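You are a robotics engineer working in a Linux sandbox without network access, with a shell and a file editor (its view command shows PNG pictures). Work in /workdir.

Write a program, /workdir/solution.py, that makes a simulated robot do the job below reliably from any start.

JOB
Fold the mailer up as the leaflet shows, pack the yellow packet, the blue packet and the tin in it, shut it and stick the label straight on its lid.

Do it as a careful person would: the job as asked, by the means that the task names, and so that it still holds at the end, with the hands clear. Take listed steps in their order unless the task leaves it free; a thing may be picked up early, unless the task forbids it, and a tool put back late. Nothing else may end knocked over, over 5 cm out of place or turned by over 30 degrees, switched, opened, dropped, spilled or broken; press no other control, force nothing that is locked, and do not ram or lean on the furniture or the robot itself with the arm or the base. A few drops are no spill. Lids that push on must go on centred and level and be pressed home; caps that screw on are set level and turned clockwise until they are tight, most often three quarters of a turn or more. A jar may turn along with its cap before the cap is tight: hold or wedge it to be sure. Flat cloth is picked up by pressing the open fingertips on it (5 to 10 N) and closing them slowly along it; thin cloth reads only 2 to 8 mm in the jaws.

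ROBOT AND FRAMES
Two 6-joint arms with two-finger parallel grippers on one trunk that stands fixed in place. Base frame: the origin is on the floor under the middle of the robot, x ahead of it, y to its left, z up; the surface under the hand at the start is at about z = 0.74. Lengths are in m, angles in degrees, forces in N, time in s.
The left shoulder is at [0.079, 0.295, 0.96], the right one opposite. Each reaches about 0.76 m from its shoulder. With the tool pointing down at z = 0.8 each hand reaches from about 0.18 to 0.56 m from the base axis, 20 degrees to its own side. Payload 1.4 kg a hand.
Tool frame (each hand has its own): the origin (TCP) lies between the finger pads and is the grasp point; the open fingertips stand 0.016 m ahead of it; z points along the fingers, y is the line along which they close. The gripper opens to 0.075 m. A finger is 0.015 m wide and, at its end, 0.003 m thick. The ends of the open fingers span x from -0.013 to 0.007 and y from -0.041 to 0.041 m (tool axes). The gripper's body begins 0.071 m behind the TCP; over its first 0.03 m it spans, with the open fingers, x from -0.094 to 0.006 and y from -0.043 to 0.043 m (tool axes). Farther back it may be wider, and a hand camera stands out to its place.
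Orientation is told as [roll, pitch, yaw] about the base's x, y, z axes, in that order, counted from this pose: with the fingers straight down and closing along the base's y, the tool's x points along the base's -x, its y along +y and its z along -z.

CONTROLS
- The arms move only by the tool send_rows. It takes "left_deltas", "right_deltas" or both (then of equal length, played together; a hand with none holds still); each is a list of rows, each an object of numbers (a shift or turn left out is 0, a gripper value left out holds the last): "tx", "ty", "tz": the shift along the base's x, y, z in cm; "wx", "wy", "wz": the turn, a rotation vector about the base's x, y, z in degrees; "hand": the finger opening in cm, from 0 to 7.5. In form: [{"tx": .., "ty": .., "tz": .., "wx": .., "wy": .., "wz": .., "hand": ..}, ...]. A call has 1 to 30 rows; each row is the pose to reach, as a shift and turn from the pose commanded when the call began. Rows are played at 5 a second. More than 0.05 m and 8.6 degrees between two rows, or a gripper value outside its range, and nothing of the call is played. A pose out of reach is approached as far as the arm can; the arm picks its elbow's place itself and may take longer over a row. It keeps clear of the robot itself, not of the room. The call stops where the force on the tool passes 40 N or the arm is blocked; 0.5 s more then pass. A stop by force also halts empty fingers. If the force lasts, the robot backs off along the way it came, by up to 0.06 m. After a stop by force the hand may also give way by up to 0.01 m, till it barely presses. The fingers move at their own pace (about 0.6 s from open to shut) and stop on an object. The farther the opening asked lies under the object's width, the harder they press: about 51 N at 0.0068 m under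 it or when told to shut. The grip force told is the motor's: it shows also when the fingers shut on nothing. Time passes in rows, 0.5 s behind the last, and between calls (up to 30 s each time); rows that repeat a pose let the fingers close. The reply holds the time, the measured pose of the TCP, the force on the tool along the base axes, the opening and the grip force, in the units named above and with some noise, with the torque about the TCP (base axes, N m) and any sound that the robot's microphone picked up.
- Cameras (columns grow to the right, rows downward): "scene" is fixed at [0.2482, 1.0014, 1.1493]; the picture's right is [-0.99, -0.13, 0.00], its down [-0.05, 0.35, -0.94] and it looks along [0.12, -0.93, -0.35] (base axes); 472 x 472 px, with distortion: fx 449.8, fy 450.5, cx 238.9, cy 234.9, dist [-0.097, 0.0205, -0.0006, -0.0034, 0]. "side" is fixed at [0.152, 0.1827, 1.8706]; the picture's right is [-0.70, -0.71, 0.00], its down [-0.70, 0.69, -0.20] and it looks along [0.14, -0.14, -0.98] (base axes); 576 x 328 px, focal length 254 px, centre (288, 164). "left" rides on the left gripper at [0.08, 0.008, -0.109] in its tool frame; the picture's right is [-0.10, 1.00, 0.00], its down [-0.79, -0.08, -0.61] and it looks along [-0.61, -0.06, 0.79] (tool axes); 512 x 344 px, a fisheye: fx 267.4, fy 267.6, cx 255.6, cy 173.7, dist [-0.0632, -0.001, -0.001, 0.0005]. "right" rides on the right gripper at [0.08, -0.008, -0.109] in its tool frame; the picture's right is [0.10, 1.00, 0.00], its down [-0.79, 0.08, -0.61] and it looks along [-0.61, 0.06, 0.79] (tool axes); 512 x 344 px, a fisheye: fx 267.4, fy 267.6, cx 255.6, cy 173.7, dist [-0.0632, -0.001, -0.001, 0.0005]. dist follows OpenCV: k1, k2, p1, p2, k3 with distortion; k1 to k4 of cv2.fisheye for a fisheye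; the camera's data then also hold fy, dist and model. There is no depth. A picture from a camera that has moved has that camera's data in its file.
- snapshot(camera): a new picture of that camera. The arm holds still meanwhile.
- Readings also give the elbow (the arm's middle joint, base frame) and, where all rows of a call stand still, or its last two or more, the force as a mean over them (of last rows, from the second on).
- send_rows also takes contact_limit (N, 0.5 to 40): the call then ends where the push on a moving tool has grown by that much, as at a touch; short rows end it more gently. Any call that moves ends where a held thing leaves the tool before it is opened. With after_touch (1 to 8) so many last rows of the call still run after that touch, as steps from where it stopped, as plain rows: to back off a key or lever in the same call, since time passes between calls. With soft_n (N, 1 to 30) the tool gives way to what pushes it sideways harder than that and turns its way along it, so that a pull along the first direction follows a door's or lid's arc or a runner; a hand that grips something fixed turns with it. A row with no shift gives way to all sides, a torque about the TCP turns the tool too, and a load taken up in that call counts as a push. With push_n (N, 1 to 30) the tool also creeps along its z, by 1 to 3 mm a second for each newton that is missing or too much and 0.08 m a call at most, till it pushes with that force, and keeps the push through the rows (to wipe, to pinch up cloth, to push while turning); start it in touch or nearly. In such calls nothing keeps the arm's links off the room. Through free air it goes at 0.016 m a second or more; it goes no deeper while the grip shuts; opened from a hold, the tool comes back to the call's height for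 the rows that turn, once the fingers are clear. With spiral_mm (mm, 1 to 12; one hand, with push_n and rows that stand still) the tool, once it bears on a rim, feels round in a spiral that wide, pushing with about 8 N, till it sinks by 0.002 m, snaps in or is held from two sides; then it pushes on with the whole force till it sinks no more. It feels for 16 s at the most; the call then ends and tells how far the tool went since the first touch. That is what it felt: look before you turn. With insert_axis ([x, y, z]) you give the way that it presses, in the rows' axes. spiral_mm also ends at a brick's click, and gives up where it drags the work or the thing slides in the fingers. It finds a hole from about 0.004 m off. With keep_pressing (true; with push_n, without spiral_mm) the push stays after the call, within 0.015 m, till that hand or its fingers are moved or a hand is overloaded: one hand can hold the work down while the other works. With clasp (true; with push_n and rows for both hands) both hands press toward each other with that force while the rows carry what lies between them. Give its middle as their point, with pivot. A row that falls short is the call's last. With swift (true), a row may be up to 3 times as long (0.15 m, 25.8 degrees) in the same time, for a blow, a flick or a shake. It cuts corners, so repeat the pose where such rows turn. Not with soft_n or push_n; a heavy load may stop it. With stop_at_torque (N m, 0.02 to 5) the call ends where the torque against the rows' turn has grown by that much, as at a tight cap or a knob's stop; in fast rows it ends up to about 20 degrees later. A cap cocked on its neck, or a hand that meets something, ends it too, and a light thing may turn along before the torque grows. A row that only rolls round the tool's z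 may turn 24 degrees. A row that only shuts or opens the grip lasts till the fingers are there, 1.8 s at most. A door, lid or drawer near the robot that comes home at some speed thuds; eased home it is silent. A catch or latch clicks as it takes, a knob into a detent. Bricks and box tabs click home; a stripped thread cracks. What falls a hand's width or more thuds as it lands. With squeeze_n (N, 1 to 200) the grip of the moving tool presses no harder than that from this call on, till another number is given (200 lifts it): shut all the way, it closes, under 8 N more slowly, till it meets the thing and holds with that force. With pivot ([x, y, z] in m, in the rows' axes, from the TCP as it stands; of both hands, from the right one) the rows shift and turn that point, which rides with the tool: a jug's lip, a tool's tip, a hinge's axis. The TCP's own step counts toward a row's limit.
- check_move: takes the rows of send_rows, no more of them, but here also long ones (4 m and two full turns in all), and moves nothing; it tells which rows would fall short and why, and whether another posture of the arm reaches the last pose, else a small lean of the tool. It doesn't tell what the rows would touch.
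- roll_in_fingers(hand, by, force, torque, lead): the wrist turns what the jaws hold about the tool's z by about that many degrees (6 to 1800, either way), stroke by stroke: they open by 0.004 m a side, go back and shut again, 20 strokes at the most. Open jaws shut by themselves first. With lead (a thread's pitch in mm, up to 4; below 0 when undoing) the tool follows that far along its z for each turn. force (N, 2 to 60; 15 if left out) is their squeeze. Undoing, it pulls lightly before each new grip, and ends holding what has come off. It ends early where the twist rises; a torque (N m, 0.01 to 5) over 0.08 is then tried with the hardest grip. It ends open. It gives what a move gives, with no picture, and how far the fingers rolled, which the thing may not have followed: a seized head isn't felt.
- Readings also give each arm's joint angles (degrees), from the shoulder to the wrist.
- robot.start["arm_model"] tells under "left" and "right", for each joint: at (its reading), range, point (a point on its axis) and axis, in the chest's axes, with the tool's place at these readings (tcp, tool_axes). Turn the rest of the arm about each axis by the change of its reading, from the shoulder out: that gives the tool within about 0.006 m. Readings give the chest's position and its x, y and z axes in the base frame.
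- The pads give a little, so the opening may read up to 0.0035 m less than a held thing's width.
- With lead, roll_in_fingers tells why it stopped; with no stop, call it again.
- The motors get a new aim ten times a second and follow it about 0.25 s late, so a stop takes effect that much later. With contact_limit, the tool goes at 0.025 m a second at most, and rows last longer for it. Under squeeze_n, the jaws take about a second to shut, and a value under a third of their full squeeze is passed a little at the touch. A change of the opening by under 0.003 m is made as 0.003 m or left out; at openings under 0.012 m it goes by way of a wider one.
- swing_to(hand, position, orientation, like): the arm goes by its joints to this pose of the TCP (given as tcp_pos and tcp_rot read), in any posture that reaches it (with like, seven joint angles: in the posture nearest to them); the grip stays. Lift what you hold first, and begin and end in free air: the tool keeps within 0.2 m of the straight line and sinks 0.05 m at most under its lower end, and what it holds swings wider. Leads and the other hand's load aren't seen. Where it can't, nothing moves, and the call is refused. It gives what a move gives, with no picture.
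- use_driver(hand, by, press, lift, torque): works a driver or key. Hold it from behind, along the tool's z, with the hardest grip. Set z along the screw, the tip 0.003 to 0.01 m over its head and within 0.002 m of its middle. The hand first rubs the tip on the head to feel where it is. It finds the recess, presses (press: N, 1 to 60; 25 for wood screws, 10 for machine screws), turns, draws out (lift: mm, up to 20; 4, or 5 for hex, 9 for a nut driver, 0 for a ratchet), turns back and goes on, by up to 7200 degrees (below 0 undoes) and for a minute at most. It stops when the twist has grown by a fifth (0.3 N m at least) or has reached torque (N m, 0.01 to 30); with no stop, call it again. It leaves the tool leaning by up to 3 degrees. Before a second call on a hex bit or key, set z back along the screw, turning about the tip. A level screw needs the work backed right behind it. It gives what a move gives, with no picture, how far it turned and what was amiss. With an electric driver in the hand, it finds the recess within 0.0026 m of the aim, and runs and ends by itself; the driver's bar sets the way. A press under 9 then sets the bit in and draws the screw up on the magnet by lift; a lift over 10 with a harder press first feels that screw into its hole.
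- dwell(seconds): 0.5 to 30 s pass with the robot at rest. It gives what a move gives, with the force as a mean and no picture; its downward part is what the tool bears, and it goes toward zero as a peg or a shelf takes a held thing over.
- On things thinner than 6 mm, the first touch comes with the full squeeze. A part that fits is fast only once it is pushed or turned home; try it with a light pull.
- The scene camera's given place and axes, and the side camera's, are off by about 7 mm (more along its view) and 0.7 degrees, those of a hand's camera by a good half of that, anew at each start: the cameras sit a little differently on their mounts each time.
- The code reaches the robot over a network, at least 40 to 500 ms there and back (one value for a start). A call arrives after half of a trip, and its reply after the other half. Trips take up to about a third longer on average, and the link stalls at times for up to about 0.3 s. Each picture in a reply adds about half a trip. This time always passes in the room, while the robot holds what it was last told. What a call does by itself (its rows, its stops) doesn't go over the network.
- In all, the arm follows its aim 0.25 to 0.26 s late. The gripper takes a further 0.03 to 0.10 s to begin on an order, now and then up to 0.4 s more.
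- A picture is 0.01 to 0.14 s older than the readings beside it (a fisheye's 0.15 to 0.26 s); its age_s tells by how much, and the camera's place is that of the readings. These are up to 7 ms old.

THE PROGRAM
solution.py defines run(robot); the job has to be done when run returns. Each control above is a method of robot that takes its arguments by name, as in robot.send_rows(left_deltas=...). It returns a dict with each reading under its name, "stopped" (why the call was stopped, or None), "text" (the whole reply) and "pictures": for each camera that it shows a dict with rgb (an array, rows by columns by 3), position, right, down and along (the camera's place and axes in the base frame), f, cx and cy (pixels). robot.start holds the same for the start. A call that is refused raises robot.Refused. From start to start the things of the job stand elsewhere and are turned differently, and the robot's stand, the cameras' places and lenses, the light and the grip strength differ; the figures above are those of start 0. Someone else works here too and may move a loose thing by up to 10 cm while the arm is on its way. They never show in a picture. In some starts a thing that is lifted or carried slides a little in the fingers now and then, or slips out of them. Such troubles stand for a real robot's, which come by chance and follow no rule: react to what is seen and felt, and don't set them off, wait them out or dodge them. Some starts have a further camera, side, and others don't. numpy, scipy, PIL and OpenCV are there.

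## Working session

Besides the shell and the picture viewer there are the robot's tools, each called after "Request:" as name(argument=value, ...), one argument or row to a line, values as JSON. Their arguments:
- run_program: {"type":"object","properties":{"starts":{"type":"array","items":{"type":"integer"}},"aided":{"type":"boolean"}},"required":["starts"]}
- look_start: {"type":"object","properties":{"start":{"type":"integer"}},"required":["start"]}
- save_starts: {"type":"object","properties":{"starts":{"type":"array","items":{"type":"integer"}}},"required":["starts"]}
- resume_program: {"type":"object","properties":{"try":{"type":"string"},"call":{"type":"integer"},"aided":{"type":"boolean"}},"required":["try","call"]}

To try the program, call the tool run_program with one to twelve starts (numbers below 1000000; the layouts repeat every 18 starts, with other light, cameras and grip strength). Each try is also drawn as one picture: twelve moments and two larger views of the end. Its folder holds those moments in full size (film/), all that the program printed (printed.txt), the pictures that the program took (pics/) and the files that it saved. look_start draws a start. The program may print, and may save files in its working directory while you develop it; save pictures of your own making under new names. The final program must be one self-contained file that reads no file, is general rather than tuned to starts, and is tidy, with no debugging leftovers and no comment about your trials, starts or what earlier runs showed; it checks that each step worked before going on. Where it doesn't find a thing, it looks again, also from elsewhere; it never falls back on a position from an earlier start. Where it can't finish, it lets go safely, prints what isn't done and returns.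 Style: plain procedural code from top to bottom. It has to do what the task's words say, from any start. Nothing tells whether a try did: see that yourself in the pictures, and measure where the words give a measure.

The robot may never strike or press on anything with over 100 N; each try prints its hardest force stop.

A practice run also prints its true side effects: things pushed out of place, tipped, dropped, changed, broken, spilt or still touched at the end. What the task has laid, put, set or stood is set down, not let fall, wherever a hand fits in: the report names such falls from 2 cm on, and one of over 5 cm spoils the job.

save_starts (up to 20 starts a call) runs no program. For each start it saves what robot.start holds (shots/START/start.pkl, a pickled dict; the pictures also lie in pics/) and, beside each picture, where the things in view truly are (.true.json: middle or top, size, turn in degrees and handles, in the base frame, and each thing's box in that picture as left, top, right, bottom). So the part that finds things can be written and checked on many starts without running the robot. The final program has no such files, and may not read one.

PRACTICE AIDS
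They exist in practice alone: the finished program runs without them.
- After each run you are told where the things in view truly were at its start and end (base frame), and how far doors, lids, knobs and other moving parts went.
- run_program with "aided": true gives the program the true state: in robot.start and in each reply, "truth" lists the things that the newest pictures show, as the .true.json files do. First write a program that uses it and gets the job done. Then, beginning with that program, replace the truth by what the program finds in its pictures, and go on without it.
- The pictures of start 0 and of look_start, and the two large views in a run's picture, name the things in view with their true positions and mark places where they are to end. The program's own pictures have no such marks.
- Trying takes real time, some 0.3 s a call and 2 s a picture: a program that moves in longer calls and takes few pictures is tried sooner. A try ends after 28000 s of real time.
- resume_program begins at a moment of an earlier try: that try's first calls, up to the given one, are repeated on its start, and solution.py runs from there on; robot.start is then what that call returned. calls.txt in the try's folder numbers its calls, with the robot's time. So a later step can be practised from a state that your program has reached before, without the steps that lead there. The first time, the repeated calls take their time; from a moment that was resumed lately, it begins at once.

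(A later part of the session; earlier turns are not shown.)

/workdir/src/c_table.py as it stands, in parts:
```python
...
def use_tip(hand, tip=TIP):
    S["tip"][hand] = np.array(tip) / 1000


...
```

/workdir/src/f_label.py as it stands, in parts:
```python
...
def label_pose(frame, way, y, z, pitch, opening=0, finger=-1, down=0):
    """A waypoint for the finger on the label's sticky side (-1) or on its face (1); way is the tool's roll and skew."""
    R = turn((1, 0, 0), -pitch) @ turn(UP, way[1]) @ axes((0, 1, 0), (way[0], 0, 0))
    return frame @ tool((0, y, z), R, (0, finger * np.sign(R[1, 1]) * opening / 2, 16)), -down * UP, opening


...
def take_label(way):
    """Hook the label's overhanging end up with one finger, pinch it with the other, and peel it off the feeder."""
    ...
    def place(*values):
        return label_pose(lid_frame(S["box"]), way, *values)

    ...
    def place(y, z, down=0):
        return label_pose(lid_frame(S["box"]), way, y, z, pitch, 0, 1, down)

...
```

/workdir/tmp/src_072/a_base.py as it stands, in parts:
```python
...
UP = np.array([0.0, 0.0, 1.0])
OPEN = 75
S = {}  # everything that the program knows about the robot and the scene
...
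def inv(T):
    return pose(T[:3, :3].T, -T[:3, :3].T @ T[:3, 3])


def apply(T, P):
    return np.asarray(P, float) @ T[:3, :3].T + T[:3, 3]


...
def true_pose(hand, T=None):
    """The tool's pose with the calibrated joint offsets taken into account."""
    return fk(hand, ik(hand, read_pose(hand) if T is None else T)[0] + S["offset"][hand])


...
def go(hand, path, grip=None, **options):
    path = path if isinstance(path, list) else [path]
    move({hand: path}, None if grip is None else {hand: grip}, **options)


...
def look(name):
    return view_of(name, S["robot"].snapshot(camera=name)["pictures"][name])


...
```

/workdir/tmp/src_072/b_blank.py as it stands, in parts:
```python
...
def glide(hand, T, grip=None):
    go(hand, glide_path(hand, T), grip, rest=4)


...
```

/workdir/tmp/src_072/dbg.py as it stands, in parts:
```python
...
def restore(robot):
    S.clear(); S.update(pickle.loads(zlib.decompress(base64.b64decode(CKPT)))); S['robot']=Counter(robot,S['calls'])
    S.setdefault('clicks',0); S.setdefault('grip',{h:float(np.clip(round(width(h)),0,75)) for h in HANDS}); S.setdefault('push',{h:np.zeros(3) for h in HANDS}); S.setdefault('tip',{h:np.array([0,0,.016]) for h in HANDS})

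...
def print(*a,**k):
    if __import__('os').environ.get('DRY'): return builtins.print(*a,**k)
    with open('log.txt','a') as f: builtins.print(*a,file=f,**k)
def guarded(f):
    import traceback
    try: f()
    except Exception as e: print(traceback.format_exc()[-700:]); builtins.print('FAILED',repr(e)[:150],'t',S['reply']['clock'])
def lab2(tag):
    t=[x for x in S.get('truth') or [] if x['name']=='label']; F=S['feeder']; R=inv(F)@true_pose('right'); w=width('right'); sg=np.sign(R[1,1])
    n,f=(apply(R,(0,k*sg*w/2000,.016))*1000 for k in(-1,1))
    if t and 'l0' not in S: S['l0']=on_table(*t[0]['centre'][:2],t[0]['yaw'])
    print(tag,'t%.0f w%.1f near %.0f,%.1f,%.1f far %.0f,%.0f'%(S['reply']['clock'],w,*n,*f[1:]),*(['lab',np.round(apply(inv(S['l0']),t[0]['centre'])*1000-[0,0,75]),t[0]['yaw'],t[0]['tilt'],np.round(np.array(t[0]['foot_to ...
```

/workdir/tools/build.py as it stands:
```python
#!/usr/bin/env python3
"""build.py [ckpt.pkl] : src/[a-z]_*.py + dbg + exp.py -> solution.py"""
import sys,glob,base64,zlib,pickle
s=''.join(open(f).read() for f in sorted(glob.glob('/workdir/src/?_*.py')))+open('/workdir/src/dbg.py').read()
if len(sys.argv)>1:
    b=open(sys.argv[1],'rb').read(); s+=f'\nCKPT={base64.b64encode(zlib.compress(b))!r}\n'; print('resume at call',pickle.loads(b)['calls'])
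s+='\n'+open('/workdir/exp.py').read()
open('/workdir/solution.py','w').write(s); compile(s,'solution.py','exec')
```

```bash
cd /workdir; cat src/d_fold.py
```

```text
# ---------------------------------------------------------------- folding the walls

def on_panel(panel, x, y):
    """Where a point of the flat blank is now."""
    return apply(folded(S["angles"])[panel], (x / 1000, y / 1000, CARD / 2)) * 1000


def press(hand, x, y, R, load, z=4.0):
    """Set the shut fingertips down from above and press with the given force."""
    use_tip(hand)
    go(hand, at((x, y, z + 7), R), 0, step=0.02, rest=0)
    go(hand, [at((x, y, z), R), (at((x, y, z), R), pushing(*load))], step=0.003)


def let_up(hand, height, step=0.02):
    T = S["aim"][hand]
    go(hand, [T, shifted(T, UP * height / 1000)], step=step, rest=0)


def scoop(hand, x, y, heading, sg):
    """Get the rear finger under a flat edge: lift it by friction, then swing the fingertip's other corner under it."""
    corner = np.array([-7, -20 * sg, 16.0])
    ahead = np.array([cosd(heading), sind(heading), 0])
    use_tip(hand, corner)

    def place(forward, z, yaw, tilt, swing, push=0, down=0):
        R = lean(heading + sg * yaw, tilt, 90 * sg) @ turn((0, 1, 0), -swing)
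        return at(edge + ahead * forward + UP * z, R, corner), pushing(*(ahead * push - UP * down))

    for yaw, tilt, push in 2 * ((9, 16, 3.5), (6, 12, 4.2), (13, 20, 3.5), (9, 10, 3.2)):
        level, edge = (yaw, tilt, -5 - yaw * tilt / 57), np.array([x, y, 0.0])
        travel(hand, place(-9, 30, *level)[0], 40)
        locate()
        go(hand, place(-9, 8, *level), step=0.02, rest=0)
        go(hand, [place(-9, 0, *level), place(-9, 0, *level, down=1.5)], step=0.003)
        edge[2] = tip_place(hand)[2]
        go(hand, place(0, 0, *level, push, 1.5), step=0.003)
        sh(hand, "against")  #DBG
        edge += ahead * ((tip_place(hand) - edge) @ ahead)
        go(hand, [place(0, 0, *level, push), place(0, 12, *level, push)], step=0.006)
        go(hand, place(0, 12, yaw, tilt, 22, push), twist=4)
        sh(hand, "swung")  #DBG
        if (tip_place(hand) - edge) @ ahead < 5:
            go(hand, [place(0, 12, 0, 30, 22, push), place(4, 12, 0, 50, 22, 2), place(18, 14, 0, 50, 20)], step=0.006, rest=0)
            return
        go(hand, place(-8, 24, yaw, tilt, 0), rest=0)
    raise Failed("no finger got under the card")


def arc(hinge, out, radius, angles, R, tip=TIP, push=0.0):
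    """Waypoints that take a fingertip round a level hinge, pressing the way it goes."""
    hinge, out = np.array(hinge, float), np.array([*out, 0.0])
    return [(at(hinge + radius * (out * cosd(a) + UP * sind(a)), R, tip), pushing(*(push * (UP * cosd(a) - out * sind(a)))))
            for a in angles]


BASE_HOLD = lean(-70, 35, -90)


def raise_front():
    """Lift the front wall while the left hand holds the blank down; it springs back about half way."""
    x, hinge, out, hold = -28, (-28, -54, 1.4), (0, -1), BASE_HOLD
    travel("left", at((x, 150, 60), hold), 0, rest=0)
    press("left", x, 150, hold, (0, -1, -11))
    scoop("right", x, -126, 90, 1)
    R, pad = lean(90, 55, 90), (0, -20, 16)
    use_tip("right", pad)
    go("right", at((x, -105, 10), R, pad), step=0.006)
    let_up("left", 30)
    go("left", at((x, 5, 32), hold), rest=0)
    go("left", at((x, 5, 14), hold), step=0.008, rest=0)
    move({"left": [at((x, 5, 4), hold), (at((x, 5, 4), hold), pushing(0, -1.5, -12))],
          "right": [(at((x, -105, 10), R, pad), pushing(0, 0.5, 2))]}, step=0.003, rest=0)
    sh("right", "held")  #DBG
    go("right", arc(hinge, out, 52, range(30, 91, 15), R, pad, 3), step=0.012)
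    sh("right", "up")  #DBG
    go("right", arc(hinge, out, 52, [70, 50, 35], R, pad), step=0.02, rest=0)
    draw_back("right", 45)
    let_up("left", 12)
    expect({"front": 38})
    return S["angles"]["front"] > 22


def pin_front():
    """Fold the front wall far over, and keep it there with the right hand."""
    x, hinge, out, R = -10, (-10, -54, 1.4), (0, -1), lean(90, 55, 90)
    press("left", -28, 42, BASE_HOLD, (0, -1, -10))
    use_tip("right")
    go("right", [at((x, -130, 24), R), at((x, -106, 20), R)], 0, step=0.015, rest=0)
    R = lean(90, 48, 90)
    go("right", arc(hinge, out, 52, [30, 50], R) + arc(hinge, out, 52, range(70, 151, 20), R, push=2.5), step=0.015, rest=0)
    go("right", (S["aim"]["right"], pushing(0, 1.5, -6.5)))
    sh("right", "over")  #DBG
    let_up("left", 90)
    sh("right", "done")  #DBG
    S["angles"].update({"left front ear": -10, "right front ear": -10})
    expect({"front": 141})
    if S["angles"]["front"] > 120:
        return True
    go("right", [at((x, -10, 100), R), at((x, -140, 100), R)], step=0.02)
    return False


def raise_back():
    """Lift the back wall by the far end of the lid."""
    x, hinge, out = 0, (0, 54, 1.4), (0, 1)
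    travel("left", at((x, 304, 90), lean(-90, 20, -90)), 40, rest=0)
    scoop("left", x, 297.5, -90, -1)
    R, pad = lean(-77, 52, -90), (0, 20, 16)
    use_tip("left", pad)
    go("left", arc(hinge, out, 220, range(12, 113, 10), R, pad, 0.7), step=0.03)
    sh("left", "up")  #DBG
    go("left", arc(hinge, out, 220, [97, 82, 67], R, pad) + arc(hinge, out, 275, [60], R, pad))
    sh("left", "off")  #DBG
    expect({"back": 45})
    return S["angles"]["back"] > 28


def overfold_back():
    """Fold the back wall far over while the right hand makes way, then let both walls spring up."""
    x, hinge, out, R = 0, (0, 54, 1.4), (0, 1), lean(-80, 60, -90)
    use_tip("left")
    go("left", [at((x, 265, 180), lean(-80, 46, -90)), at((x, 232, 70), R), at((x, 170, 28), R)], 0, rest=0)
    go("left", at((x, 105, 26), R), step=0.02)
    sh("left", "behind")  #DBG
    pin = [(S["aim"]["right"], S["push"]["right"])]
    for a, push, y, z, tilt, load in ((55, 0, 0, 0, 0, 0), (75, 1, 0, 0, 0, 0), (95, 2.5, 0, 0, 0, 0), (110, 2.5, -13, 28, 58, (2, -4)), (125, 2.5, -16, 27, 62, (2, -3)),
                                  (132, 2.5, -45, 27, 62, (1.5, -1)), (140, 3, -58, 22, 64, (0.5, 0)), (146, 8, -63, 20, 64, (0, 0))):
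        T = arc(hinge, out, 55, [a], lean(-80, np.interp(a, [50, 110], [60, 42]), -90))[0][0]
        dip = np.interp(a, [55, 140, 146], [-20, 68, 85])
        pin = [(at((-10, y, z), lean(90, tilt, 90)), pushing(0, *load))] if tilt else pin
        move({"left": [(T, pushing(0, -push * cosd(dip), -push * sind(dip)))], "right": pin}, step=0.012)
    sh("left", "over")  #DBG
    S["reply"] = S["robot"].dwell(seconds=10)
    sh("left", "over")  #DBG
    R = lean(-80, 45, -90)
    go("left", arc(hinge, out, 58, [140, 120, 100, 80, 60], R), step=0.015, rest=0)
    draw_back("left", 60)
    draw_back("right", 40)
    sh("left", "done")  #DBG
    S["angles"].update({"left front ear": 0, "right front ear": 0})
    expect({"front": 85, "back": 80})
    if min(S["angles"]["front"], S["angles"]["back"]) < 60:
        raise Failed("the front and back walls do not stay up")


def fold_long_walls():
    repeat(raise_front, "the front wall could not be raised")
    repeat(pin_front, "the front wall could not be folded over")
    checkpoint("front")  #DBG
    repeat(raise_back, "the back wall could not be raised")
    overfold_back()


def holds_card(hand):
    return 1.2 < width(hand) < 4.5


def hold_front(hand):
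    """Take the front wall by its faces, leaning away from the other side."""
    x, tilt = (-42, 28) if hand == "left" else (34, 45)
    use_tip(hand)
    for _ in range(3):
        grasp = at((x, on_panel("front", 0, -106)[1], 52), lean(90 + 90 * SIDE[hand], tilt), (0, 0, 0))
        above = shifted(backed(grasp, 20), UP * 0.06)
        travel(hand, above, 45, rest=0)
        go(hand, grasp, step=0.02)
        go(hand, grasp, 0, squeeze_n=200)
        sh(hand, "grasp")  #DBG
        if holds_card(hand):
            S["aim"][hand] = true_pose(hand)
            return
        go(hand, [(grasp, np.zeros(3), 45), above])
        find_mailer("front")
    raise Failed("the front wall could not be grasped")


def hold_lid(hand):
    """Take the lid by its upper corner and stand the back wall upright."""
    sg = SIDE[hand]

    def grasp(y, angle, back=0):
        R = turn((1, 0, 0), angle - 90) @ (lean(0, 30, 180) if hand == "left" else lean(180, 48))
        return at(np.array([62 * sg, y, 158]) - R[:, 2] * back, R)

    use_tip(hand)
    for _ in range(3):
        y = on_panel("lid", 0, 215)[1]
        travel(hand, grasp(y, 90, 80), OPEN, rest=0)
        go(hand, grasp(y, 88), step=0.02)
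        go(hand, [(grasp(y, 88), np.zeros(3), 0)], squeeze_n=200)
        sh(hand, "lid")  #DBG
        if holds_card(hand):
            go(hand, [(grasp(y, 88), -7 * UP), (grasp(54, 91), -7 * UP)], step=0.01)
            expect({"back": 90, "lid": 0})
            return stand_back_wall(hand)
        let_go(hand, OPEN, 80)
        find_mailer("back", "lid")
    raise Failed("the lid could not be grasped")


def stand_back_wall(holder):
    """The hand that holds the lid keeps the back wall upright wherever the mailer has slid."""
    for _ in range(3):
        lean_back = tip_place(holder)[1] - 53
        print("#DBG lean", lean_back)
        if abs(lean_back) < 5:
            return
        go(holder, [(S["aim"][holder], -7 * UP), (shifted(S["aim"][holder], pushing(0, -lean_back / 1000, 0)), -7 * UP)], step=0.01)
        locate()


def hold_side(hand):
    """Take a finished side wall between the jaws and weigh the mailer down."""
    T = at((87.5 * SIDE[hand], 5, 45), astride(hand, 0, 35))
    go(hand, T, 30)
    go(hand, T, 0)
    go(hand, (T, -4 * UP))
    sh(hand, "side")  #DBG
    if not 6.5 < width(hand) < 11:
        raise Failed(f"the {hand} wall is not as it should be")


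def let_go(hand, opening, distance):
    go(hand, S["aim"][hand], opening)
    draw_back(hand, distance)


def carry(hand, places, load=2):
    """Lead the held mailer through the given poses."""
    grasp = inv(S["box"]) @ S["aim"][hand]
    path, before = [], S["box"]
    for place in places:
        path += [(between(before, place, s) @ grasp, -load * UP) for s in np.linspace(0, 1, int(gap(before, place)[1] / 15) + 2)[1:]]
        before = place
    S["box"] = before
    go(hand, path, step=0.02, twist=5)


# For an ear at -20, 50, 100 and 150 degrees: the tool's heading, tilt and roll, and the fingertip's height.
EAR_PUSH = {-1: ((-34, -26, -20, -10), (38, 47, 53, 54), (85, 92, 104, 110), (22, 28, 32, 34)),
            1: ((-6, -50, -56, -66), (65, 64, 55, 56), (82, 82, 45, 10), (40, 45, 49, 49))}


def fold_ear(hand, end):
    """Turn an ear in, and on against its wall, so that it springs back no farther than square."""
    sg = SIDE[hand]
    use_tip(hand)

    def place(angle, push=0):
        heading, tilt, roll, z = (np.interp(angle, (-20, 50, 100, 150), row) for row in EAR_PUSH[end])
        along, across = np.array([sg * cosd(angle), -end * sind(angle), 0]), np.array([sg * sind(angle), end * cosd(angle), 0])
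        point = np.array([87.3 * sg, 54 * end, z]) + 35 * along + 5 * across
        return at(point, lean(90 + sg * (90 + heading), tilt, roll * sg)), pushing(*(-push * across))

    start = place(-28)[0]
    travel(hand, shifted(start, pushing(0.055 * sg, 0, 0.04)), 0, rest=0)
    go(hand, [shifted(start, pushing(0.03 * sg, 0, 0)), start], step=0.02, rest=0)
    grasp = inv(true_pose(OTHER[hand])) @ S["box"]
    for angles, push, rest in (((0, 25, 50, 75), 1.5, 2), ((100, 130), 1.5, 2), ((150,), 1.5, 2), ((157,), 2, 12)):
        go(hand, [place(a, push) for a in angles], step=0.012, rest=rest)
        S["box"] = on_table(*flat(true_pose(OTHER[hand]) @ grasp)) if end < 0 else S["box"]
        sh(hand, "ear")  #DBG
    folded_in = is_resisted(hand)
    go(hand, [place(a) for a in (130, 100, 75)], step=0.012, rest=0)
    go(hand, shifted(place(75)[0], pushing(0.07 * sg, 0, 0.015)), rest=0)
    sh(hand, "ears")  #DBG
    S["angles"][f"{hand} {'front' if end < 0 else 'back'} ear"] = 92
    return folded_in


PALM = (6, 0, -66)


def astride(hand, tilt, back=0):
    """The jaws across the hand's own side wall, tilted toward the mailer's middle and toward its back."""
    return turn((1, 0, 0), back) @ lean(90 + 90 * SIDE[hand], tilt, 90 * SIDE[hand])


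def seat_tabs(hand):
    """Pinch the inner wall's foot over its slots, then press the wall home with the palm while the jaws let go."""
    sg, clicks = SIDE[hand], S["clicks"]
    use_tip(hand, PALM)
    for tilt, squeeze, needed in ((0, 5, 2), (3, 8, 2), (0, 12, 1), (3, 4, 1), (6, 8, 1)):
        R = turn((0, 1, 0), -tilt * sg) @ astride(hand, 0, 40)
        above = at((87.5 * sg, -40, 86), R, PALM)
        go(hand, above, 30, step=0.012, squeeze_n=200)
        go(hand, (above, -2 * UP), 0, rest=6)
        s2(hand, "pinched")  #DBG
        locate()
        T = at((tip_place(hand)[0], -39, 79), R, PALM)
        go(hand, T, squeeze_n=squeeze, step=0.003)
        s2(hand, "eased")  #DBG
        for load, opening in ((10, 0), (18, 0), (18, 20), (23, 20)):
            go(hand, (T, pushing(-0.16 * load * sg, 0.08 * load, -load)), opening, rest=4)
            s2(hand, "press %d" % load)  #DBG
        go(hand, T, 24, squeeze_n=200)
        s2(hand, "off")  #DBG
        if S["clicks"] >= clicks + needed:
            S["angles"].update(front=88, back=89)
            return use_tip(hand)
    raise Failed(f"the {hand} wall's tabs did not go home")


def keep_lid(holder):
    """Take the lid again if it has got away."""
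    if not holds_card(holder):
        let_go(holder, OPEN, 70)
        stand_by(holder)
        find_mailer("back", "lid")
        hold_lid(holder)


def lift_flap(hand):
    """Tip the mailer with the other hand, so that this one's fingertips get under the side flap."""
    keep_lid(OTHER[hand])
    sg, holder, level, R, y = SIDE[hand], OTHER[hand], S["box"], astride(hand, 50), -24
    edge, angle = (137.5, 15) if hand == "right" else (90.7, 18)
    pivot = pose(p=(-edge * sg / 1000, 0, 0))
    use_tip(hand)
    travel(hand, at((sg * 260, y, 85), R), 0, rest=0)
    carry(holder, [level @ pivot @ pose(turn((0, 1, 0), -angle * sg)) @ inv(pivot)], 4)
    sh(holder, "tilted")  #DBG
    tilted, S["box"] = S["box"], level
    go(hand, [at((sg * 240, y, 66), R), at((sg * 205, y, 66), R)], step=0.02)
    S["box"] = tilted
    carry(holder, [level], 7)
    sh(hand, "under")  #DBG
    expect({f"{hand} outer": 27})
    return S["angles"][f"{hand} outer"] > 9


# Angle turned, the tool's tilt to the middle and to the back, its opening, and the fingertip's radius and place along the wall.
ROLL = ((12, 42, 12, 75, 55, -24), (35, 32, 15, 75, 57, -24), (60, 22, 18, 75, 57, -24), (90, 8, 22, 75, 56, -22),
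        (115, 2, 28, 68, 54, -13), (140, 0, 35, 48, 52, 0), (160, 0, 40, 30, 50, 12))


def roll_wall(hand):
    """Raise the side flap, and roll its end over the ears with the inner finger."""
    sg = SIDE[hand]
    hinge, out = (sg * 90.7, -24, 1.4), (sg, 0)
    go(hand, arc(hinge, out, 126, [35, 50, 65], astride(hand, 50), push=1) + arc(hinge, out, 124, [80, 94], astride(hand, 45, 10), push=1), step=0.02)
    sh(hand, "raised")  #DBG
    for angle, tilt, back, opening, radius, y in ROLL:
        point = (sg * (86 - radius * sind(angle) - 3 * (angle > 100)), y, 77 + radius * cosd(angle))
        T, angle = at(point, astride(hand, tilt, back), (0, sg * opening / 2, 16)), min(angle, 90)
        go(hand, (T, pushing(-2 * sg * cosd(angle), 0, -2 * sind(angle)), opening), step=0.012, twist=5, rest=0)
    sh(hand, "rolled")  #DBG
    S["angles"].update({f"{hand} {name}": 90 for name in ("outer", "top", "inner", "front ear", "back ear")})
    locate()


def bring(hand, places):
    """Lead the mailer by its front wall through these places, turning it clockwise; the hand keeps its hold."""
    hold_front(hand)
    carry(hand, [on_table(*place) for place in places[:-1] if place[2] < flat(S["box"])[2]] + [on_table(*places[-1])])
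    sh(hand, "carried")  #DBG
    if holds_card(hand):
        go(hand, (S["aim"][hand], -6 * UP))
        return True
    let_go(hand, 45, 70)
    find_mailer("front", "back")
    return False


def face_robot():
    """Reach over the lid, take the mailer by its front wall and turn that wall toward the robot."""
    let_up("right", 80)
    travel("right", parked("right"))
    go("left", [at((10, 165, 300), lean(-45, 55, -35)), at((-30, -50, 320), lean(-45, 55, -40)), at((-50, -60, 150), lean(0, 28))])
    find_mailer("front", "back")
    x, y = S["work"]
    repeat(bring, "the mailer could not be turned round", "left", [(max(x, 0.39), y - 0.02, -22), (max(x, 0.405), y, -52), (0.41, 0.16, -82)])
    stand_by("right")


def stand_by(hand):
    """Beside the mailer, with the camera on it."""
    go(hand, at((-170, -20, 210), lean(10, 25, -40)) if hand == "left" else at((150, -30, 190), lean(170, 45)))


def fold_side(hand):
    """Ears in, outer wall up, inner wall over and home. The other hand begins at the front wall and ends off the mailer."""
    holder = OTHER[hand]
    locate("front", "back")
    repeat(fold_ear, f"the {hand} front ear could not be folded", hand, -1)
    let_go(holder, 45, 70)
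    stand_by(holder)
    find_mailer("front", "back")
    hold_lid(holder)
    repeat(fold_ear, f"the {hand} back ear could not be folded", hand, 1)
    locate()
    checkpoint(hand[0] + "ears")  #DBG
    repeat(lift_flap, f"the {hand} side flap could not be lifted", hand)
    keep_lid(holder)
    stand_back_wall(holder)
    roll_wall(hand)
    checkpoint(hand[0] + "rolled")  #DBG
    seat_tabs(hand)
    let_go(holder, 45, 70)
    stand_by(holder)


PACKING = (0.41, 0.085, -84)


def fold_sides():
    fold_side("right")
    let_go("right", 30, 85)
    stand_by("right")
    find_mailer("lid")
    checkpoint("rside")  #DBG
    repeat(bring, "the mailer could not be moved over", "right", [(0.42, 0.116, -88)])
    fold_side("left")
    locate("lid")
    hold_side("left")
    carry("left", [on_table(*PACKING)])
    locate("lid")
```

```bash
cd /workdir; cat src/e_lid.py
```

```text
# ---------------------------------------------------------------- packing and shutting

def lean_lid():
    """Bend the lid back, out of the wrist's way, while the left hand holds its side wall."""
    use_tip("right")

    def place(angle, push=0):
        along, across = np.array([0, sind(angle), cosd(angle)]), np.array([0, cosd(angle), -sind(angle)])
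        R = lean(135, np.interp(angle, (-12, 66), (70, 50)), 8)
        return at((45, 54, 74.5) + 75 * along - 4 * across, R), pushing(*(push * across))

    start = place(-25)[0]
    travel("right", shifted(start, pushing(0.05, -0.03, 0.01)), 0, rest=0)
    go("right", [start] + [place(a, 1.8) for a in (0, 20, 40, 64)], step=0.015)
    sh("right", "leant")  #DBG
    go("right", [place(40), place(10), shifted(start, pushing(0.1, -0.03, 0.01))], step=0.025, rest=0)
    go("right", at((210, -30, 200), lean(170, 45)))
    expect({"lid": -23})
    return S["angles"]["lid"] < -13


def lies_inside(name):
    """Whether the good shows inside the mailer, from above its left wall."""
    glide("left", at((-100, 0, 130), lean(0, 18)), OPEN)
    top = [(x, y, 3 + (len(S["packed"]) + 1) * GOOD[2]) for x in range(-70, 71, 4) for y in range(-46, 47, 4)]
    share = colour_mask(look("left"), name, apply(S["box"], np.array(top) / 1000)).mean()
    print("#DBG inside", name, share)
    return share > 0.08


def pack_good():
    """Stack one more good in the middle of the mailer."""
    def held(x, z):
        return good_grasp(S["box"] @ pose(p=np.array([x + 4, 4, z]) / 1000), tilt)

    name, tilt = pick_good(sorted(S["goods"], key=lambda name: gap(S["goods"][name], S["box"])[0]))
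    floor = 3 + len(S["packed"]) * GOOD[2]
    glide("left", held(-270, 35))
    find_mailer("lid")
    if holds_good():
        go("left", [held(-175, 35), held(-175, 92), held(0, 92)], rest=1)
    packed = holds_good()
    if packed:
        set_down(held(0, floor))
        go("left", held(0, 92), rest=0)
        lies_inside(name)  #DBG
    else:
        packed = lies_inside(name)
    go("left", [held(-130, 92), held(-270, 70)], rest=0)
    sh("left", "packed")  #DBG
    if packed:
        S["packed"].append(name)
        del S["goods"][name]
    else:
        search_goods([name])
    return packed


def hold_wing():
    """The left hand takes the upright lid by its faces, reaching over the flat wing."""
    def grasp(y, back=0):
        R = lean(0, 54, 180)
        return at(np.array([-66, y, np.interp(y, (54, 80), (126, 120))]) - R[:, 2] * back, R)

    use_tip("left")
    start = on_panel("lid", 0, 183)[1] + 2
    travel("left", grasp(start, 90), OPEN, rest=0)
    go("left", grasp(start), step=0.02)
    sh("left", "round")  #DBG
    closing = zip(np.linspace(start, 54, 7)[1:], (60, 45, 30, 18, 10, 0))
    go("left", [(grasp(y), np.zeros(3), opening) for y, opening in closing], squeeze_n=200)
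    sh("left", "gripped")  #DBG
    if holds_card("left"):
        go("left", (grasp(54), -4 * UP))
        return True
    let_go("left", OPEN, 90)
    find_mailer("lid")
    return False


def fold_tuck():
    use_tip("right")
    hold = S["aim"]["left"]

    def place(angle, push=0):
        heading, tilt = (np.interp(angle, (-12, 70, 140), row) for row in ((182, 186, 174), (62, 52, 46)))
        along, across = np.array([0, -sind(angle), cosd(angle)]), np.array([0, cosd(angle), sind(angle)])
        hinge = (30, 54 - push * cosd(min(angle, 100)), 179)
        return at(hinge + 57 * along + 5 * across, lean(heading, tilt, -10)), pushing(*(-push * across))

    start = place(-20)[0]
    travel("right", shifted(start, pushing(0.075, -0.04, 0)), 0, rest=0)
    go("right", [shifted(start, pushing(0.065, 0, 0)), start], step=0.02, rest=0)
    push = 6.0
    for angle in (15, 35, 55, 75, 95, 117, 140):
        for _ in range(3):
            T, F = place(angle, push)
            move({"right": [(T, F)], "left": [(hold, pushing(0, 0.7 * push * cosd(angle), -3))]}, step=0.012)
            lag = (apply(T, TIP / 1000) - apply(true_pose("right"), TIP / 1000)) @ unit(F) * 1000
            sh("right", "tuck %d %.1f" % (angle, push))  #DBG
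            push = np.clip(push + 0.2 * lag, 2, 7.5)
            if lag < 7:
                break
    move({"right": [place(a) for a in (115, 90, 60)] + [shifted(place(60)[0], pushing(0.13, 0, 0))], "left": [(hold, -4 * UP)]}, step=0.015, rest=0)
    sh("right", "tucked")  #DBG
    expect({"tuck": 74})
    return S["angles"]["tuck"] > 62


def fold_wing(hand, give=0):
    """Turn a wing in, and on against the lid, which gives way by so many mm meanwhile."""
    sg = SIDE[hand]
    use_tip(hand)

    def place(angle, push=0):
        heading, tilt, roll, z = (np.interp(angle, (-18, 80, 162), row) for row in ((3, 2, -42), (54, 62, 75), (5, 41, 80), (136, 126, 136)))
        along, across = np.array([sg * cosd(angle), -sind(angle), 0]), np.array([sg * sind(angle), cosd(angle), 0])
        y = 54 + give * np.interp(angle, (-18, 20, 90, 140, 164), (0.3, -0.17, 0, 0.42, 1))
        return at((79.3 * sg, y, z) + 46 * along + 5 * across, lean(90 + sg * (90 + heading), tilt, roll * sg)), pushing(*(-push * across))

    start = place(-22)[0]
    go(hand, [shifted(start, pushing(0.055 * sg, -0.04, 0.005)), shifted(start, pushing(0.045 * sg, 0, 0.005)), start], 0, step=0.025, rest=0)
    go(hand, [place(a, 1.8) for a in (0, 25, 50, 80, 110, 140, 164)], step=0.012, rest=15)
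    sh(hand, "wing")  #DBG
    folded_in = is_resisted(hand)
    go(hand, [place(a) for a in (140, 110, 78)], step=0.012, rest=0)
    go(hand, shifted(place(78)[0], pushing(0.06 * sg, 0, 0)), rest=0)
    sh(hand, "winged")  #DBG
    expect({f"{hand} wing": 91, "lid": 0})
    return folded_in and S["angles"][f"{hand} wing"] > 60


def steady_front():
    """The right hand holds the front wall, low enough to stay under the tuck flap."""
    grasp = at((30, -55, 51), lean(180, 50))
    above = shifted(backed(grasp, 20), pushing(0, -0.008, 0.05))
    travel("right", above, 30, rest=0)
    go("right", grasp, step=0.02)
    go("right", grasp, 0)
    sh("right", "front")  #DBG
    if holds_card("right"):
        go("right", (grasp, -4 * UP))
        return True
    go("right", [(grasp, np.zeros(3), 30), above])
    locate()
    return False


def nod_lid():
    """The left hand bends the lid forward so that it stays upright."""
    hold = inv(S["box"]) @ S["aim"]["left"]
    nod = folded({"back": 90, "lid": 24})["lid"] @ inv(folded({"back": 90})["lid"])
    go("left", [(S["box"] @ between(np.eye(4), nod, 0.5) @ hold, -4 * UP), (S["box"] @ nod @ hold, -4 * UP), (S["box"] @ hold, -4 * UP)], twist=4)


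def lower_lid():
    """Pinch the tuck flap toward the lid, lead its edge in behind the front wall, and push the lid down."""
    start = S["angles"]["lid"] - 11
    use_tip("left")

    def place(angle, tilt, opening, load=1.0, lift=0):
        R = turn((1, 0, 0), tilt) @ lean(0, np.interp(angle, (0, 40), (34, 22)))
        along, across = np.array([0, -sind(angle), cosd(angle)]), np.array([0, cosd(angle), sind(angle)])
        point = (-10, 54, 74.5 + lift) + 75 * along + 1.5 * across
        return at(point, R, (0, opening / 2, 16)), pushing(*(-load * (1.5 * across + 2 * along))), opening

    def pressed(angle, tilt, opening, load):
        return place(angle, tilt, opening)[0], -load * UP, opening

    above = place(start, 6, 68, 0, 72)[0]
    go("left", [shifted(above, pushing(-0.12, 0, 0)), above], 68, rest=0)
    go("left", place(start, 3, 68, 0, 45), step=0.02, rest=0)
    go("left", place(start + 3, 0, 66, 0.3), step=0.01)
    sh("left", "over")  #DBG
    for angle, tilt, opening in ((5, 0, 52), (22, 0, 45), (40, 19, 44), (52, 30, 44), (65, 38, 44), (66, 24, 44)):
        if angle > start:
            go("left", place(angle, tilt, opening), step=0.01, twist=4)
            sh("left", "shut %d" % angle)  #DBG
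    go("left", pressed(70, 8, 44, 3.2), step=0.01, twist=4)
    sh("left", "shut 70")  #DBG
    go("left", [pressed(70 + i, 8, 44 + 3 * i, 3.5) for i in range(1, 11)])
    sh("left", "shut 80")  #DBG
    go("left", [pressed(91, 6, 74, 3.5), pressed(91, 6, 74, 8)], step=0.005, rest=5)
    sh("left", "pressed")  #DBG
    let_up("left", 60, 0.006)
    go("left", shifted(S["aim"]["left"], pushing(-0.06, 0, 0.04)))
    S["angles"].update(tuck=88, lid=50)
    expect({"lid": 90})
    if S["angles"]["lid"] > 65:
        return True
    locate("lid", "tuck")
    return False


def press_lid():
    """Press the lid home near its front edge."""
    R, z = lean(0, 22), on_panel("lid", 0, 212)[2] + 4
    go("left", at((0, -30, z + 40), R), 0, rest=0)
    press("left", 0, -30, R, (0, 0, -2), z)
    go("left", [(at((0, -30, 77), R), -load * UP) for load in (4, 12)], step=0.004, rest=5)
    sh("left", "home")  #DBG
    let_up("left", 60, 0.006)
    go("left", at((-70, -45, 170), R), OPEN)
    expect({"lid": 90})
    return S["angles"]["lid"] > 82


def pack():
    repeat(lean_lid, "the lid could not be bent back")
    let_go("left", 40, 70)
    go("left", at((-190, -20, 110), lean(0, 20)))
    checkpoint("lean")  #DBG
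    while S["goods"]:
        repeat(pack_good, "a thing to be packed slipped out again and again")


def fold_flaps():
    find_mailer("lid")
    repeat(hold_wing, "the lid could not be grasped")
    nod_lid()
    expect({"lid": 0})
    repeat(fold_tuck, "the tuck flap could not be folded")
    repeat(fold_wing, "the right wing could not be folded", "right")
    repeat(steady_front, "the front wall could not be grasped")
    let_go("left", 40, 105)
    locate("lid")
    repeat(fold_wing, "the left wing could not be folded", "left", 24)
    go("right", S["aim"]["right"], 30)
    go("right", [shifted(backed(S["aim"]["right"], 30), UP * 0.04), shifted(S["aim"]["right"], pushing(0.13, 0, 0.05))])
    find_mailer("lid")


def shut():
    repeat(lower_lid, "the lid could not be tucked in")
    repeat(press_lid, "the lid does not go home")
```

```bash
cd /workdir; grep -h "DBG inside" runs/07[12]_*/log.txt | awk '{printf "%s:%.2f ", $3, $NF}'; echo; grep -h "DBG ahead" runs/072_*/log.txt | awk '{printf "%s ", $NF}'; echo; grep -h "DBG again\|DBG stop\|wide search\|unchanged\|slipped\|LIMIT" runs/072_*/log.txt | cut -c1-110 | sort | uniq -c | sort -rn | head -40; grep -h "DBG spots\|DBG stuck\|DBG way" runs/072_*/log.txt
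```

```text
yellow:0.21 tin:0.10 blue:0.20 yellow:0.22 tin:0.13 blue:0.21 yellow:0.14 blue:0.15 tin:0.16 yellow:0.16 blue:0.17 tin:0.17 tin:0.07 yellow:0.21 blue:0.20 tin:0.07 yellow:0.21 blue:0.21 yellow:0.13 tin:0.11 blue:0.20 blue:0.17 yellow:0.23 tin:0.16 blue:0.18 tin:0.10 yellow:0.23 
1.8 3.8 4.2 3.1 -0.4 -2.0 3.1 3.6 5.5 3.1 0.7 -0.8 1.6 4.2 5.6 4.4 2.1 0.1 3.6 3.2 5.6 4.9 1.6 -0.6 4.7 5.1 3.7 4.3 1.9 -1.4 5.3 3.6 3.9 4.8 1.0 -1.2 4.1 2.9 5.5 4.4 1.0 -0.8 3.8 3.6 5.0 3.1 1.0 -1.9 4.3 2.9 4.9 4.3 1.0 0.2 
      3 #DBG stop [] stopped in row 4 (left hand): the held thing left the tool; the commanded pose is now the measure
      2 LIMIT right -2 [ 36.  71.  26.  53.  63. -29.]
      2 LIMIT right -17 [ 36.  77.  14.  62.  60. -34.]
      2 LIMIT right -16 [ 36.  77.  14.  62.  60. -34.]
      2 LIMIT right -16 [ 30.  77.  14.  55.  68. -21.]
      2 LIMIT right -16 [ 30.  77.  14.  55.  68. -20.]
      2 LIMIT right -15 [ 30.  77.  14.  55.  68. -21.]
      2 LIMIT left -17 [ 19.  77.  14.  64.  59. -38.]
      2 LIMIT left -15 [ 17.  77.  14.  61.  61. -33.]
      1 #DBG unchanged? 0.6853002070393375 0.6942148760330579
      1 #DBG stop [] stopped in row 3 (right hand): the force on the tool passed its limit at 48 N (the readings are f
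      1 #DBG stop [] stopped in row 3 (left hand): the held thing left the tool; the commanded pose is now the measure
      1 #DBG slipped
      1 #DBG again the tuck flap could not be folded ()
      1 #DBG again the lid could not be tucked in ()
#DBG way (1, 0) 20.0 [  0.3579  -0.0482 -82.0831]
#DBG spots 0.436241
#DBG stuck 0.96930933 [ 0.0157  0.0109 -1.    ]
#DBG way (1, 5) 19.0 [  0.4309  -0.0671 -82.3591]
#DBG spots 0.40946683
#DBG stuck 0.96499944 [0.0153 0.009  1.    ]
#DBG way (-1, 0) 20.0 [  0.4622  -0.0625 -61.4368]
#DBG spots 0.44724542
#DBG stuck 0.96808875 [ 0.0133  0.0098 -2.    ]
#DBG way (1, 0) 20.0 [  0.4359  -0.069  -81.483 ]
#DBG spots 0.42932045
#DBG stuck 0.96162236 [ 0.0158  0.0108 -0.    ]
#DBG way (1, -20) 3.4568862123267614 [  0.4367  -0.0622 -81.4671]
#DBG spots 0.44298792
#DBG stuck 0.95010316 [  0.0157   0.0037 -13.    ]
#DBG way (-1, 0) 20.0 [  0.4519  -0.0569 -65.1633]
#DBG spots 0.4182656
#DBG stuck 0.9652086 [ 0.009   0.0146 -2.    ]
#DBG way (1, 0) 20.0 [  0.4285  -0.0677 -81.8006]
#DBG spots 0.4262731
#DBG stuck 0.9677465 [0.0147 0.0039 1.    ]
#DBG way (1, 0) 20.0 [  0.4336  -0.0643 -81.8336]
#DBG spots 0.4340496
#DBG stuck 0.9667564 [ 0.015  -0.0011  0.    ]
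#DBG way (1, 0) 20.0 [  0.4363  -0.0657 -81.7193]
#DBG spots 0.43029913
#DBG stuck 0.96167207 [ 0.0142  0.007  -1.    ]
```

```bash
cd /workdir; cat > exp.py <<'EOF'
def run(robot):
    restore(robot)
    def f():
        way=(1,0); place=S['feeder']
        def near(y,z,o=OPEN): return label_pose(place,way,y,z,76,o)
        use_tip('right'); glide('right',near(-51,45)[0],OPEN); look('right'); lab2('h')
        go('right',[near(-51,30),near(-51,-4)],step=.008)
        go('right',[near(-30,-4)],step=.002); look('right'); lab2('pushed')
        go('right',[near(-51,-4),near(-51,45)],step=.004); look('right'); lab2('back')
        for i in range(4):
            r=take_label(way); print('take',r)
            if r: break
    guarded(f)
EOF
python3 tools/build.py runs/072_start151/ck_pushed.pkl
```

```text
resume at call 538
```

Request:
resume_program(
  try="072_start151",
  call=538,
  aided=true,
)

```text
start 151: the program ran to its end; ended at 1183 s after 18 calls; force stops 0; side effects: rm label is still touched; picture: runs/075_start151/film.png
truly, at the start (base frame, m): mailer middle [0.32, 0.102, 0.741], turned -121.0 degrees; packet middle [0.285, 0.443, 0.748], turned 44.0 degrees; mailer inside top [0.324, 0.1, 0.743], turned -121.0 degrees; packet middle [0.414, 0.452, 0.748], turned -63.0 degrees; tin middle [0.599, 0.262, 0.748], turned -149.0 degrees; label middle [0.261, -0.335, 0.815], turned -97.0 degrees; mailer left front ear middle [0.301, 0.243, 0.741], turned to -0.0 degrees (shut 90.0, open 0.0); mailer right outer wall middle [0.255, -0.007, 0.741], turned to -0.0 degrees (shut 90.0, open 0.0); mailer right wall top middle [0.234, -0.042, 0.741], turned to 0.0 degrees (shut 90.0, open 0.0); mailer right back ear middle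 [0.339, -0.039, 0.741], turned to 0.0 degrees (shut 90.0, open 0.0); mailer right front ear middle [0.187, 0.052, 0.741], turned to -0.0 degrees (shut 90.0, open 0.0); mailer left wall top middle [0.406, 0.245, 0.741], turned to 0.0 degrees (shut 90.0, open 0.0); mailer right inner wall middle [0.214, -0.075, 0.741], turned to 0.0 degrees (shut 90.0, open 0.0); mailer left inner wall middle [0.427, 0.279, 0.741], turned to 0.0 degrees (shut 90.0, open 0.0); mailer left outer wall middle [0.386, 0.211, 0.741], turned to -0.0 degrees (shut 90.0, open 0.0); mailer back wall middle [0.398, 0.055, 0.741], turned to -0.0 degrees (shut 90.0, open 0.0)
truly, at the end (base frame, m): label middle [0.294, -0.34, 0.898], turned -97.0 degrees; label feeder middle [0.298, -0.34, 0.777], turned -97.0 degrees; mailer right wall top middle [0.454, -0.136, 0.815], turned to 88.8 degrees (shut 90.0, open 0.0); mailer right outer wall middle [0.454, -0.139, 0.778], turned to 89.6 degrees (shut 90.0, open 0.0); mailer right inner wall middle [0.453, -0.132, 0.779], turned to 90.7 degrees (shut 90.0, open 0.0); mailer front wall middle [0.384, -0.06, 0.778], turned to 89.3 degrees (shut 90.0, open 0.0); mailer lid middle [0.438, -0.05, 0.812], turned to 91.4 degrees (shut 90.0, open 0.0); mailer left wall top middle [0.422, 0.036, 0.815], turned to 88.7 degrees (shut 90.0, open 0.0); mailer left inner wall middle [0.423, 0.033, 0.779], turned to 90.7 degrees (shut 90.0, open 0.0); mailer left outer wall middle [0.421, 0.04, 0.778], turned to 89.6 degrees (shut 90.0, open 0.0)
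truly, parts that move: mailer left front ear turns from 90 (shut) to 0 (open) degrees: -0 at the start, -0 to -0 on the way, -0 at the end; mailer right outer wall turns from 90 (shut) to 0 (open) degrees: -0 at the start, -0 to 89.6 on the way, 89.6 at the end; mailer right wall top turns from 90 (shut) to 0 (open) degrees: 0 at the start, 0 to 88.8 on the way, 88.8 at the end; mailer right back ear turns from 90 (shut) to 0 (open) degrees: 0 at the start, 0 to 0 on the way, 0 at the end; mailer right front ear turns from 90 (shut) to 0 (open) degrees: -0 at the start, -0 to -0 on the way, -0 at the end; mailer left wall top turns from 90 (shut) to 0 (open) degrees: 0 at the start, 0 to 88.7 on the way, 88.7 at the end; mailer right inner wall turns from 90 (shut) to 0 (open) degrees: 0 at the start, 0 to 90.7 on the way, 90.7 at the end; mailer left inner wall turns from 90 (shut) to 0 (open) degrees: 0 at the start, 0 to 90.7 on the way, 90.7 at the end
```

```bash
cd /workdir; cat runs/075_start151/log.txt | cut -c1-200
```

```text
h t1140 w74.8 near -1,-50.7,45.3 far 22,64 lab [ 0.  0. -0.] -97.0 0 [-1.  1.]
pushed t1147 w75.0 near 1,-41.9,-7.4 far 32,8 lab [ 0.  0. -0.] -97.0 0 [-1.  1.]
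back t1153 w74.8 near 0,-50.3,44.5 far 22,63 lab [ 0.  0. -0.] -97.0 0 [-1.  1.]
#DBG fit_label 0.967741935483871 [-0.9058  1.6827  2.2304]
#DBG fit_label 0.967741935483871 [-0.851   1.6489  2.2812]
#DBG fit_label 0.967741935483871 [-0.8565  1.6488  2.2834]
hover t1156 w74.8 near 0,-50.3,44.6 far 22,63 lab [ 0.  0. -0.] -97.0 0 [-1.  1.]
hooked t1166 w74.8 near -1,-31.1,7.4 far 42,25 lab [ 1.  4. 11.] -97.0 0 [ 0. 22.]
off t1182 w0.1 near -0,30.7,111.1 far 31,111 lab [-0. 33. 83.] -97.0 78 [ 39. 127.]
#DBG spots 0.4788754
take True
```

```bash
cd /workdir; cat > exp.py <<'EOF'
def run(robot):
    restore(robot)
    def f():
        way=(1,0); place=S['feeder']
        def near(y,z,o=OPEN): return label_pose(place,way,y,z,76,o)
        use_tip('right'); glide('right',near(-51,45)[0],OPEN); look('right'); lab2('h')
        go('right',[near(-51,30),near(-51,-3)],step=.008)
        for F in (2,3.5,5,6.5):
            go('right',[(near(-35,-3)[0],place[:3,1]*F+UP*.5)],step=.002); look('right'); lab2('pushed %g'%F)
            if apply(inv(place)@true_pose('right'),(0,-.0375,.016))[1]>-.034: break
        go('right',[near(-51,-4),near(-51,45)],step=.004); look('right'); lab2('back')
        for i in range(4):
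            r=take_label(way); print('take',r)
            if r: break
    guarded(f)
EOF
python3 tools/build.py runs/072_start151/ck_pushed.pkl
```

```text
resume at call 538
```

Request:
resume_program(
  try="072_start151",
  call=538,
  aided=true,
)

```text
start 151: the program ran to its end; ended at 1183 s after 18 calls; force stops 0; side effects: rm label is still touched; picture: runs/076_start151/film.png
truly, at the start (base frame, m): mailer middle [0.32, 0.102, 0.741], turned -121.0 degrees; packet middle [0.285, 0.443, 0.748], turned 44.0 degrees; mailer inside top [0.324, 0.1, 0.743], turned -121.0 degrees; packet middle [0.414, 0.452, 0.748], turned -63.0 degrees; tin middle [0.599, 0.262, 0.748], turned -149.0 degrees; label middle [0.261, -0.335, 0.815], turned -97.0 degrees; mailer left front ear middle [0.301, 0.243, 0.741], turned to -0.0 degrees (shut 90.0, open 0.0); mailer right outer wall middle [0.255, -0.007, 0.741], turned to -0.0 degrees (shut 90.0, open 0.0); mailer right wall top middle [0.234, -0.042, 0.741], turned to 0.0 degrees (shut 90.0, open 0.0); mailer right back ear middle [0.339, -0.039, 0.741], turned to 0.0 degrees (shut 90.0, open 0.0); mailer right front ear middle [0.187, 0.052, 0.741], turned to -0.0 degrees (shut 90.0, open 0.0); mailer left wall top middle [0.406, 0.245, 0.741], turned to 0.0 degrees (shut 90.0, open 0.0); mailer right inner wall middle [0.214, -0.075, 0.741], turned to 0.0 degrees (shut 90.0, open 0.0); mailer left inner wall middle [0.427, 0.279, 0.741], turned to 0.0 degrees (shut 90.0, open 0.0); mailer left outer wall middle [0.386, 0.211, 0.741], turned to -0.0 degrees (shut 90.0, open 0.0); mailer back wall middle [0.398, 0.055, 0.741], turned to -0.0 degrees (shut 90.0, open 0.0)
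truly, at the end (base frame, m): label middle [0.295, -0.34, 0.899], turned -98.0 degrees; label feeder middle [0.298, -0.34, 0.777], turned -97.0 degrees; mailer right wall top middle [0.454, -0.136, 0.815], turned to 88.8 degrees (shut 90.0, open 0.0); mailer right outer wall middle [0.454, -0.139, 0.778], turned to 89.6 degrees (shut 90.0, open 0.0); mailer right inner wall middle [0.453, -0.132, 0.779], turned to 90.7 degrees (shut 90.0, open 0.0); mailer front wall middle [0.384, -0.06, 0.778], turned to 89.3 degrees (shut 90.0, open 0.0); mailer lid middle [0.438, -0.05, 0.812], turned to 91.4 degrees (shut 90.0, open 0.0); mailer left wall top middle [0.422, 0.036, 0.815], turned to 88.7 degrees (shut 90.0, open 0.0); mailer left inner wall middle [0.423, 0.033, 0.779], turned to 90.7 degrees (shut 90.0, open 0.0); mailer left outer wall middle [0.421, 0.04, 0.778], turned to 89.6 degrees (shut 90.0, open 0.0)
truly, parts that move: mailer left front ear turns from 90 (shut) to 0 (open) degrees: -0 at the start, -0 to -0 on the way, -0 at the end; mailer right outer wall turns from 90 (shut) to 0 (open) degrees: -0 at the start, -0 to 89.6 on the way, 89.6 at the end; mailer right wall top turns from 90 (shut) to 0 (open) degrees: 0 at the start, 0 to 88.8 on the way, 88.8 at the end; mailer right back ear turns from 90 (shut) to 0 (open) degrees: 0 at the start, 0 to 0 on the way, 0 at the end; mailer right front ear turns from 90 (shut) to 0 (open) degrees: -0 at the start, -0 to -0 on the way, -0 at the end; mailer left wall top turns from 90 (shut) to 0 (open) degrees: 0 at the start, 0 to 88.7 on the way, 88.7 at the end; mailer right inner wall turns from 90 (shut) to 0 (open) degrees: 0 at the start, 0 to 90.7 on the way, 90.7 at the end; mailer left inner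 wall turns from 90 (shut) to 0 (open) degrees: 0 at the start, 0 to 90.7 on the way, 90.7 at the end
```

```bash
cd /workdir; cat runs/076_start151/log.txt | cut -c1-200
```

```text
h t1140 w74.8 near -1,-51.0,45.7 far 22,64 lab [ 0.  0. -0.] -97.0 0 [-1.  1.]
pushed 2 t1147 w75.0 near 1,-41.4,-5.4 far 32,11 lab [ 0.  0. -0.] -97.0 0 [-1.  1.]
back t1152 w74.8 near 1,-51.1,45.1 far 21,63 lab [ 0.  0. -0.] -97.0 0 [-1.  1.]
#DBG fit_label 0.967741935483871 [-1.0678  1.7685  1.9946]
#DBG fit_label 0.9516129032258065 [-1.0552  1.7345  2.0513]
#DBG fit_label 0.967741935483871 [-1.059   1.7448  2.0406]
hover t1155 w74.8 near 1,-51.0,45.2 far 22,63 lab [ 0.  0. -0.] -97.0 0 [-1.  1.]
hooked t1166 w74.8 near -1,-30.4,7.7 far 42,26 lab [ 1.  4. 12.] -97.0 0 [ 0. 23.]
off t1182 w0.1 near -1,31.5,111.6 far 32,112 lab [ 1. 34. 84.] -98.0 77 [ 40. 128.]
#DBG spots 0.4739964
take True
```

```bash
cd /workdir; sed -i 's/            if apply(inv(place)@true_pose.*/            if min(apply(inv(place)@true_pose("right"),[(0,-.0375,.016),(0,.0375,.016)])[:,1])>-.036: break/' exp.py; python3 tools/build.py runs/072_start151/ck_pushed.pkl
```

```text
resume at call 538
```

Request:
resume_program(
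  try="072_start151",
  call=538,
  aided=true,
)

```text
start 151: the program ran to its end; ended at 1182 s after 18 calls; force stops 0; side effects: rm label is still touched; picture: runs/077_start151/film.png
truly, at the start (base frame, m): mailer middle [0.32, 0.102, 0.741], turned -121.0 degrees; packet middle [0.285, 0.443, 0.748], turned 44.0 degrees; mailer inside top [0.324, 0.1, 0.743], turned -121.0 degrees; packet middle [0.414, 0.452, 0.748], turned -63.0 degrees; tin middle [0.599, 0.262, 0.748], turned -149.0 degrees; label middle [0.261, -0.335, 0.815], turned -97.0 degrees; mailer left front ear middle [0.301, 0.243, 0.741], turned to -0.0 degrees (shut 90.0, open 0.0); mailer right outer wall middle [0.255, -0.007, 0.741], turned to -0.0 degrees (shut 90.0, open 0.0); mailer right wall top middle [0.234, -0.042, 0.741], turned to 0.0 degrees (shut 90.0, open 0.0); mailer right back ear middle [0.339, -0.039, 0.741], turned to 0.0 degrees (shut 90.0, open 0.0); mailer right front ear middle [0.187, 0.052, 0.741], turned to -0.0 degrees (shut 90.0, open 0.0); mailer left wall top middle [0.406, 0.245, 0.741], turned to 0.0 degrees (shut 90.0, open 0.0); mailer right inner wall middle [0.214, -0.075, 0.741], turned to 0.0 degrees (shut 90.0, open 0.0); mailer left inner wall middle [0.427, 0.279, 0.741], turned to 0.0 degrees (shut 90.0, open 0.0); mailer left outer wall middle [0.386, 0.211, 0.741], turned to -0.0 degrees (shut 90.0, open 0.0); mailer back wall middle [0.398, 0.055, 0.741], turned to -0.0 degrees (shut 90.0, open 0.0)
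truly, at the end (base frame, m): label middle [0.291, -0.34, 0.909], turned -98.0 degrees; label feeder middle [0.298, -0.34, 0.777], turned -97.0 degrees; mailer right wall top middle [0.454, -0.136, 0.815], turned to 88.8 degrees (shut 90.0, open 0.0); mailer right outer wall middle [0.454, -0.139, 0.778], turned to 89.6 degrees (shut 90.0, open 0.0); mailer right inner wall middle [0.453, -0.132, 0.779], turned to 90.7 degrees (shut 90.0, open 0.0); mailer front wall middle [0.384, -0.06, 0.778], turned to 89.3 degrees (shut 90.0, open 0.0); mailer lid middle [0.438, -0.05, 0.812], turned to 91.4 degrees (shut 90.0, open 0.0); mailer left wall top middle [0.422, 0.036, 0.815], turned to 88.7 degrees (shut 90.0, open 0.0); mailer left inner wall middle [0.423, 0.033, 0.779], turned to 90.7 degrees (shut 90.0, open 0.0); mailer left outer wall middle [0.421, 0.04, 0.778], turned to 89.6 degrees (shut 90.0, open 0.0)
truly, parts that move: mailer left front ear turns from 90 (shut) to 0 (open) degrees: -0 at the start, -0 to -0 on the way, -0 at the end; mailer right outer wall turns from 90 (shut) to 0 (open) degrees: -0 at the start, -0 to 89.6 on the way, 89.6 at the end; mailer right wall top turns from 90 (shut) to 0 (open) degrees: 0 at the start, 0 to 88.8 on the way, 88.8 at the end; mailer right back ear turns from 90 (shut) to 0 (open) degrees: 0 at the start, 0 to 0 on the way, 0 at the end; mailer right front ear turns from 90 (shut) to 0 (open) degrees: -0 at the start, -0 to -0 on the way, -0 at the end; mailer left wall top turns from 90 (shut) to 0 (open) degrees: 0 at the start, 0 to 88.7 on the way, 88.7 at the end; mailer right inner wall turns from 90 (shut) to 0 (open) degrees: 0 at the start, 0 to 90.7 on the way, 90.7 at the end; mailer left inner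 wall turns from 90 (shut) to 0 (open) degrees: 0 at the start, 0 to 90.7 on the way, 90.7 at the end
```

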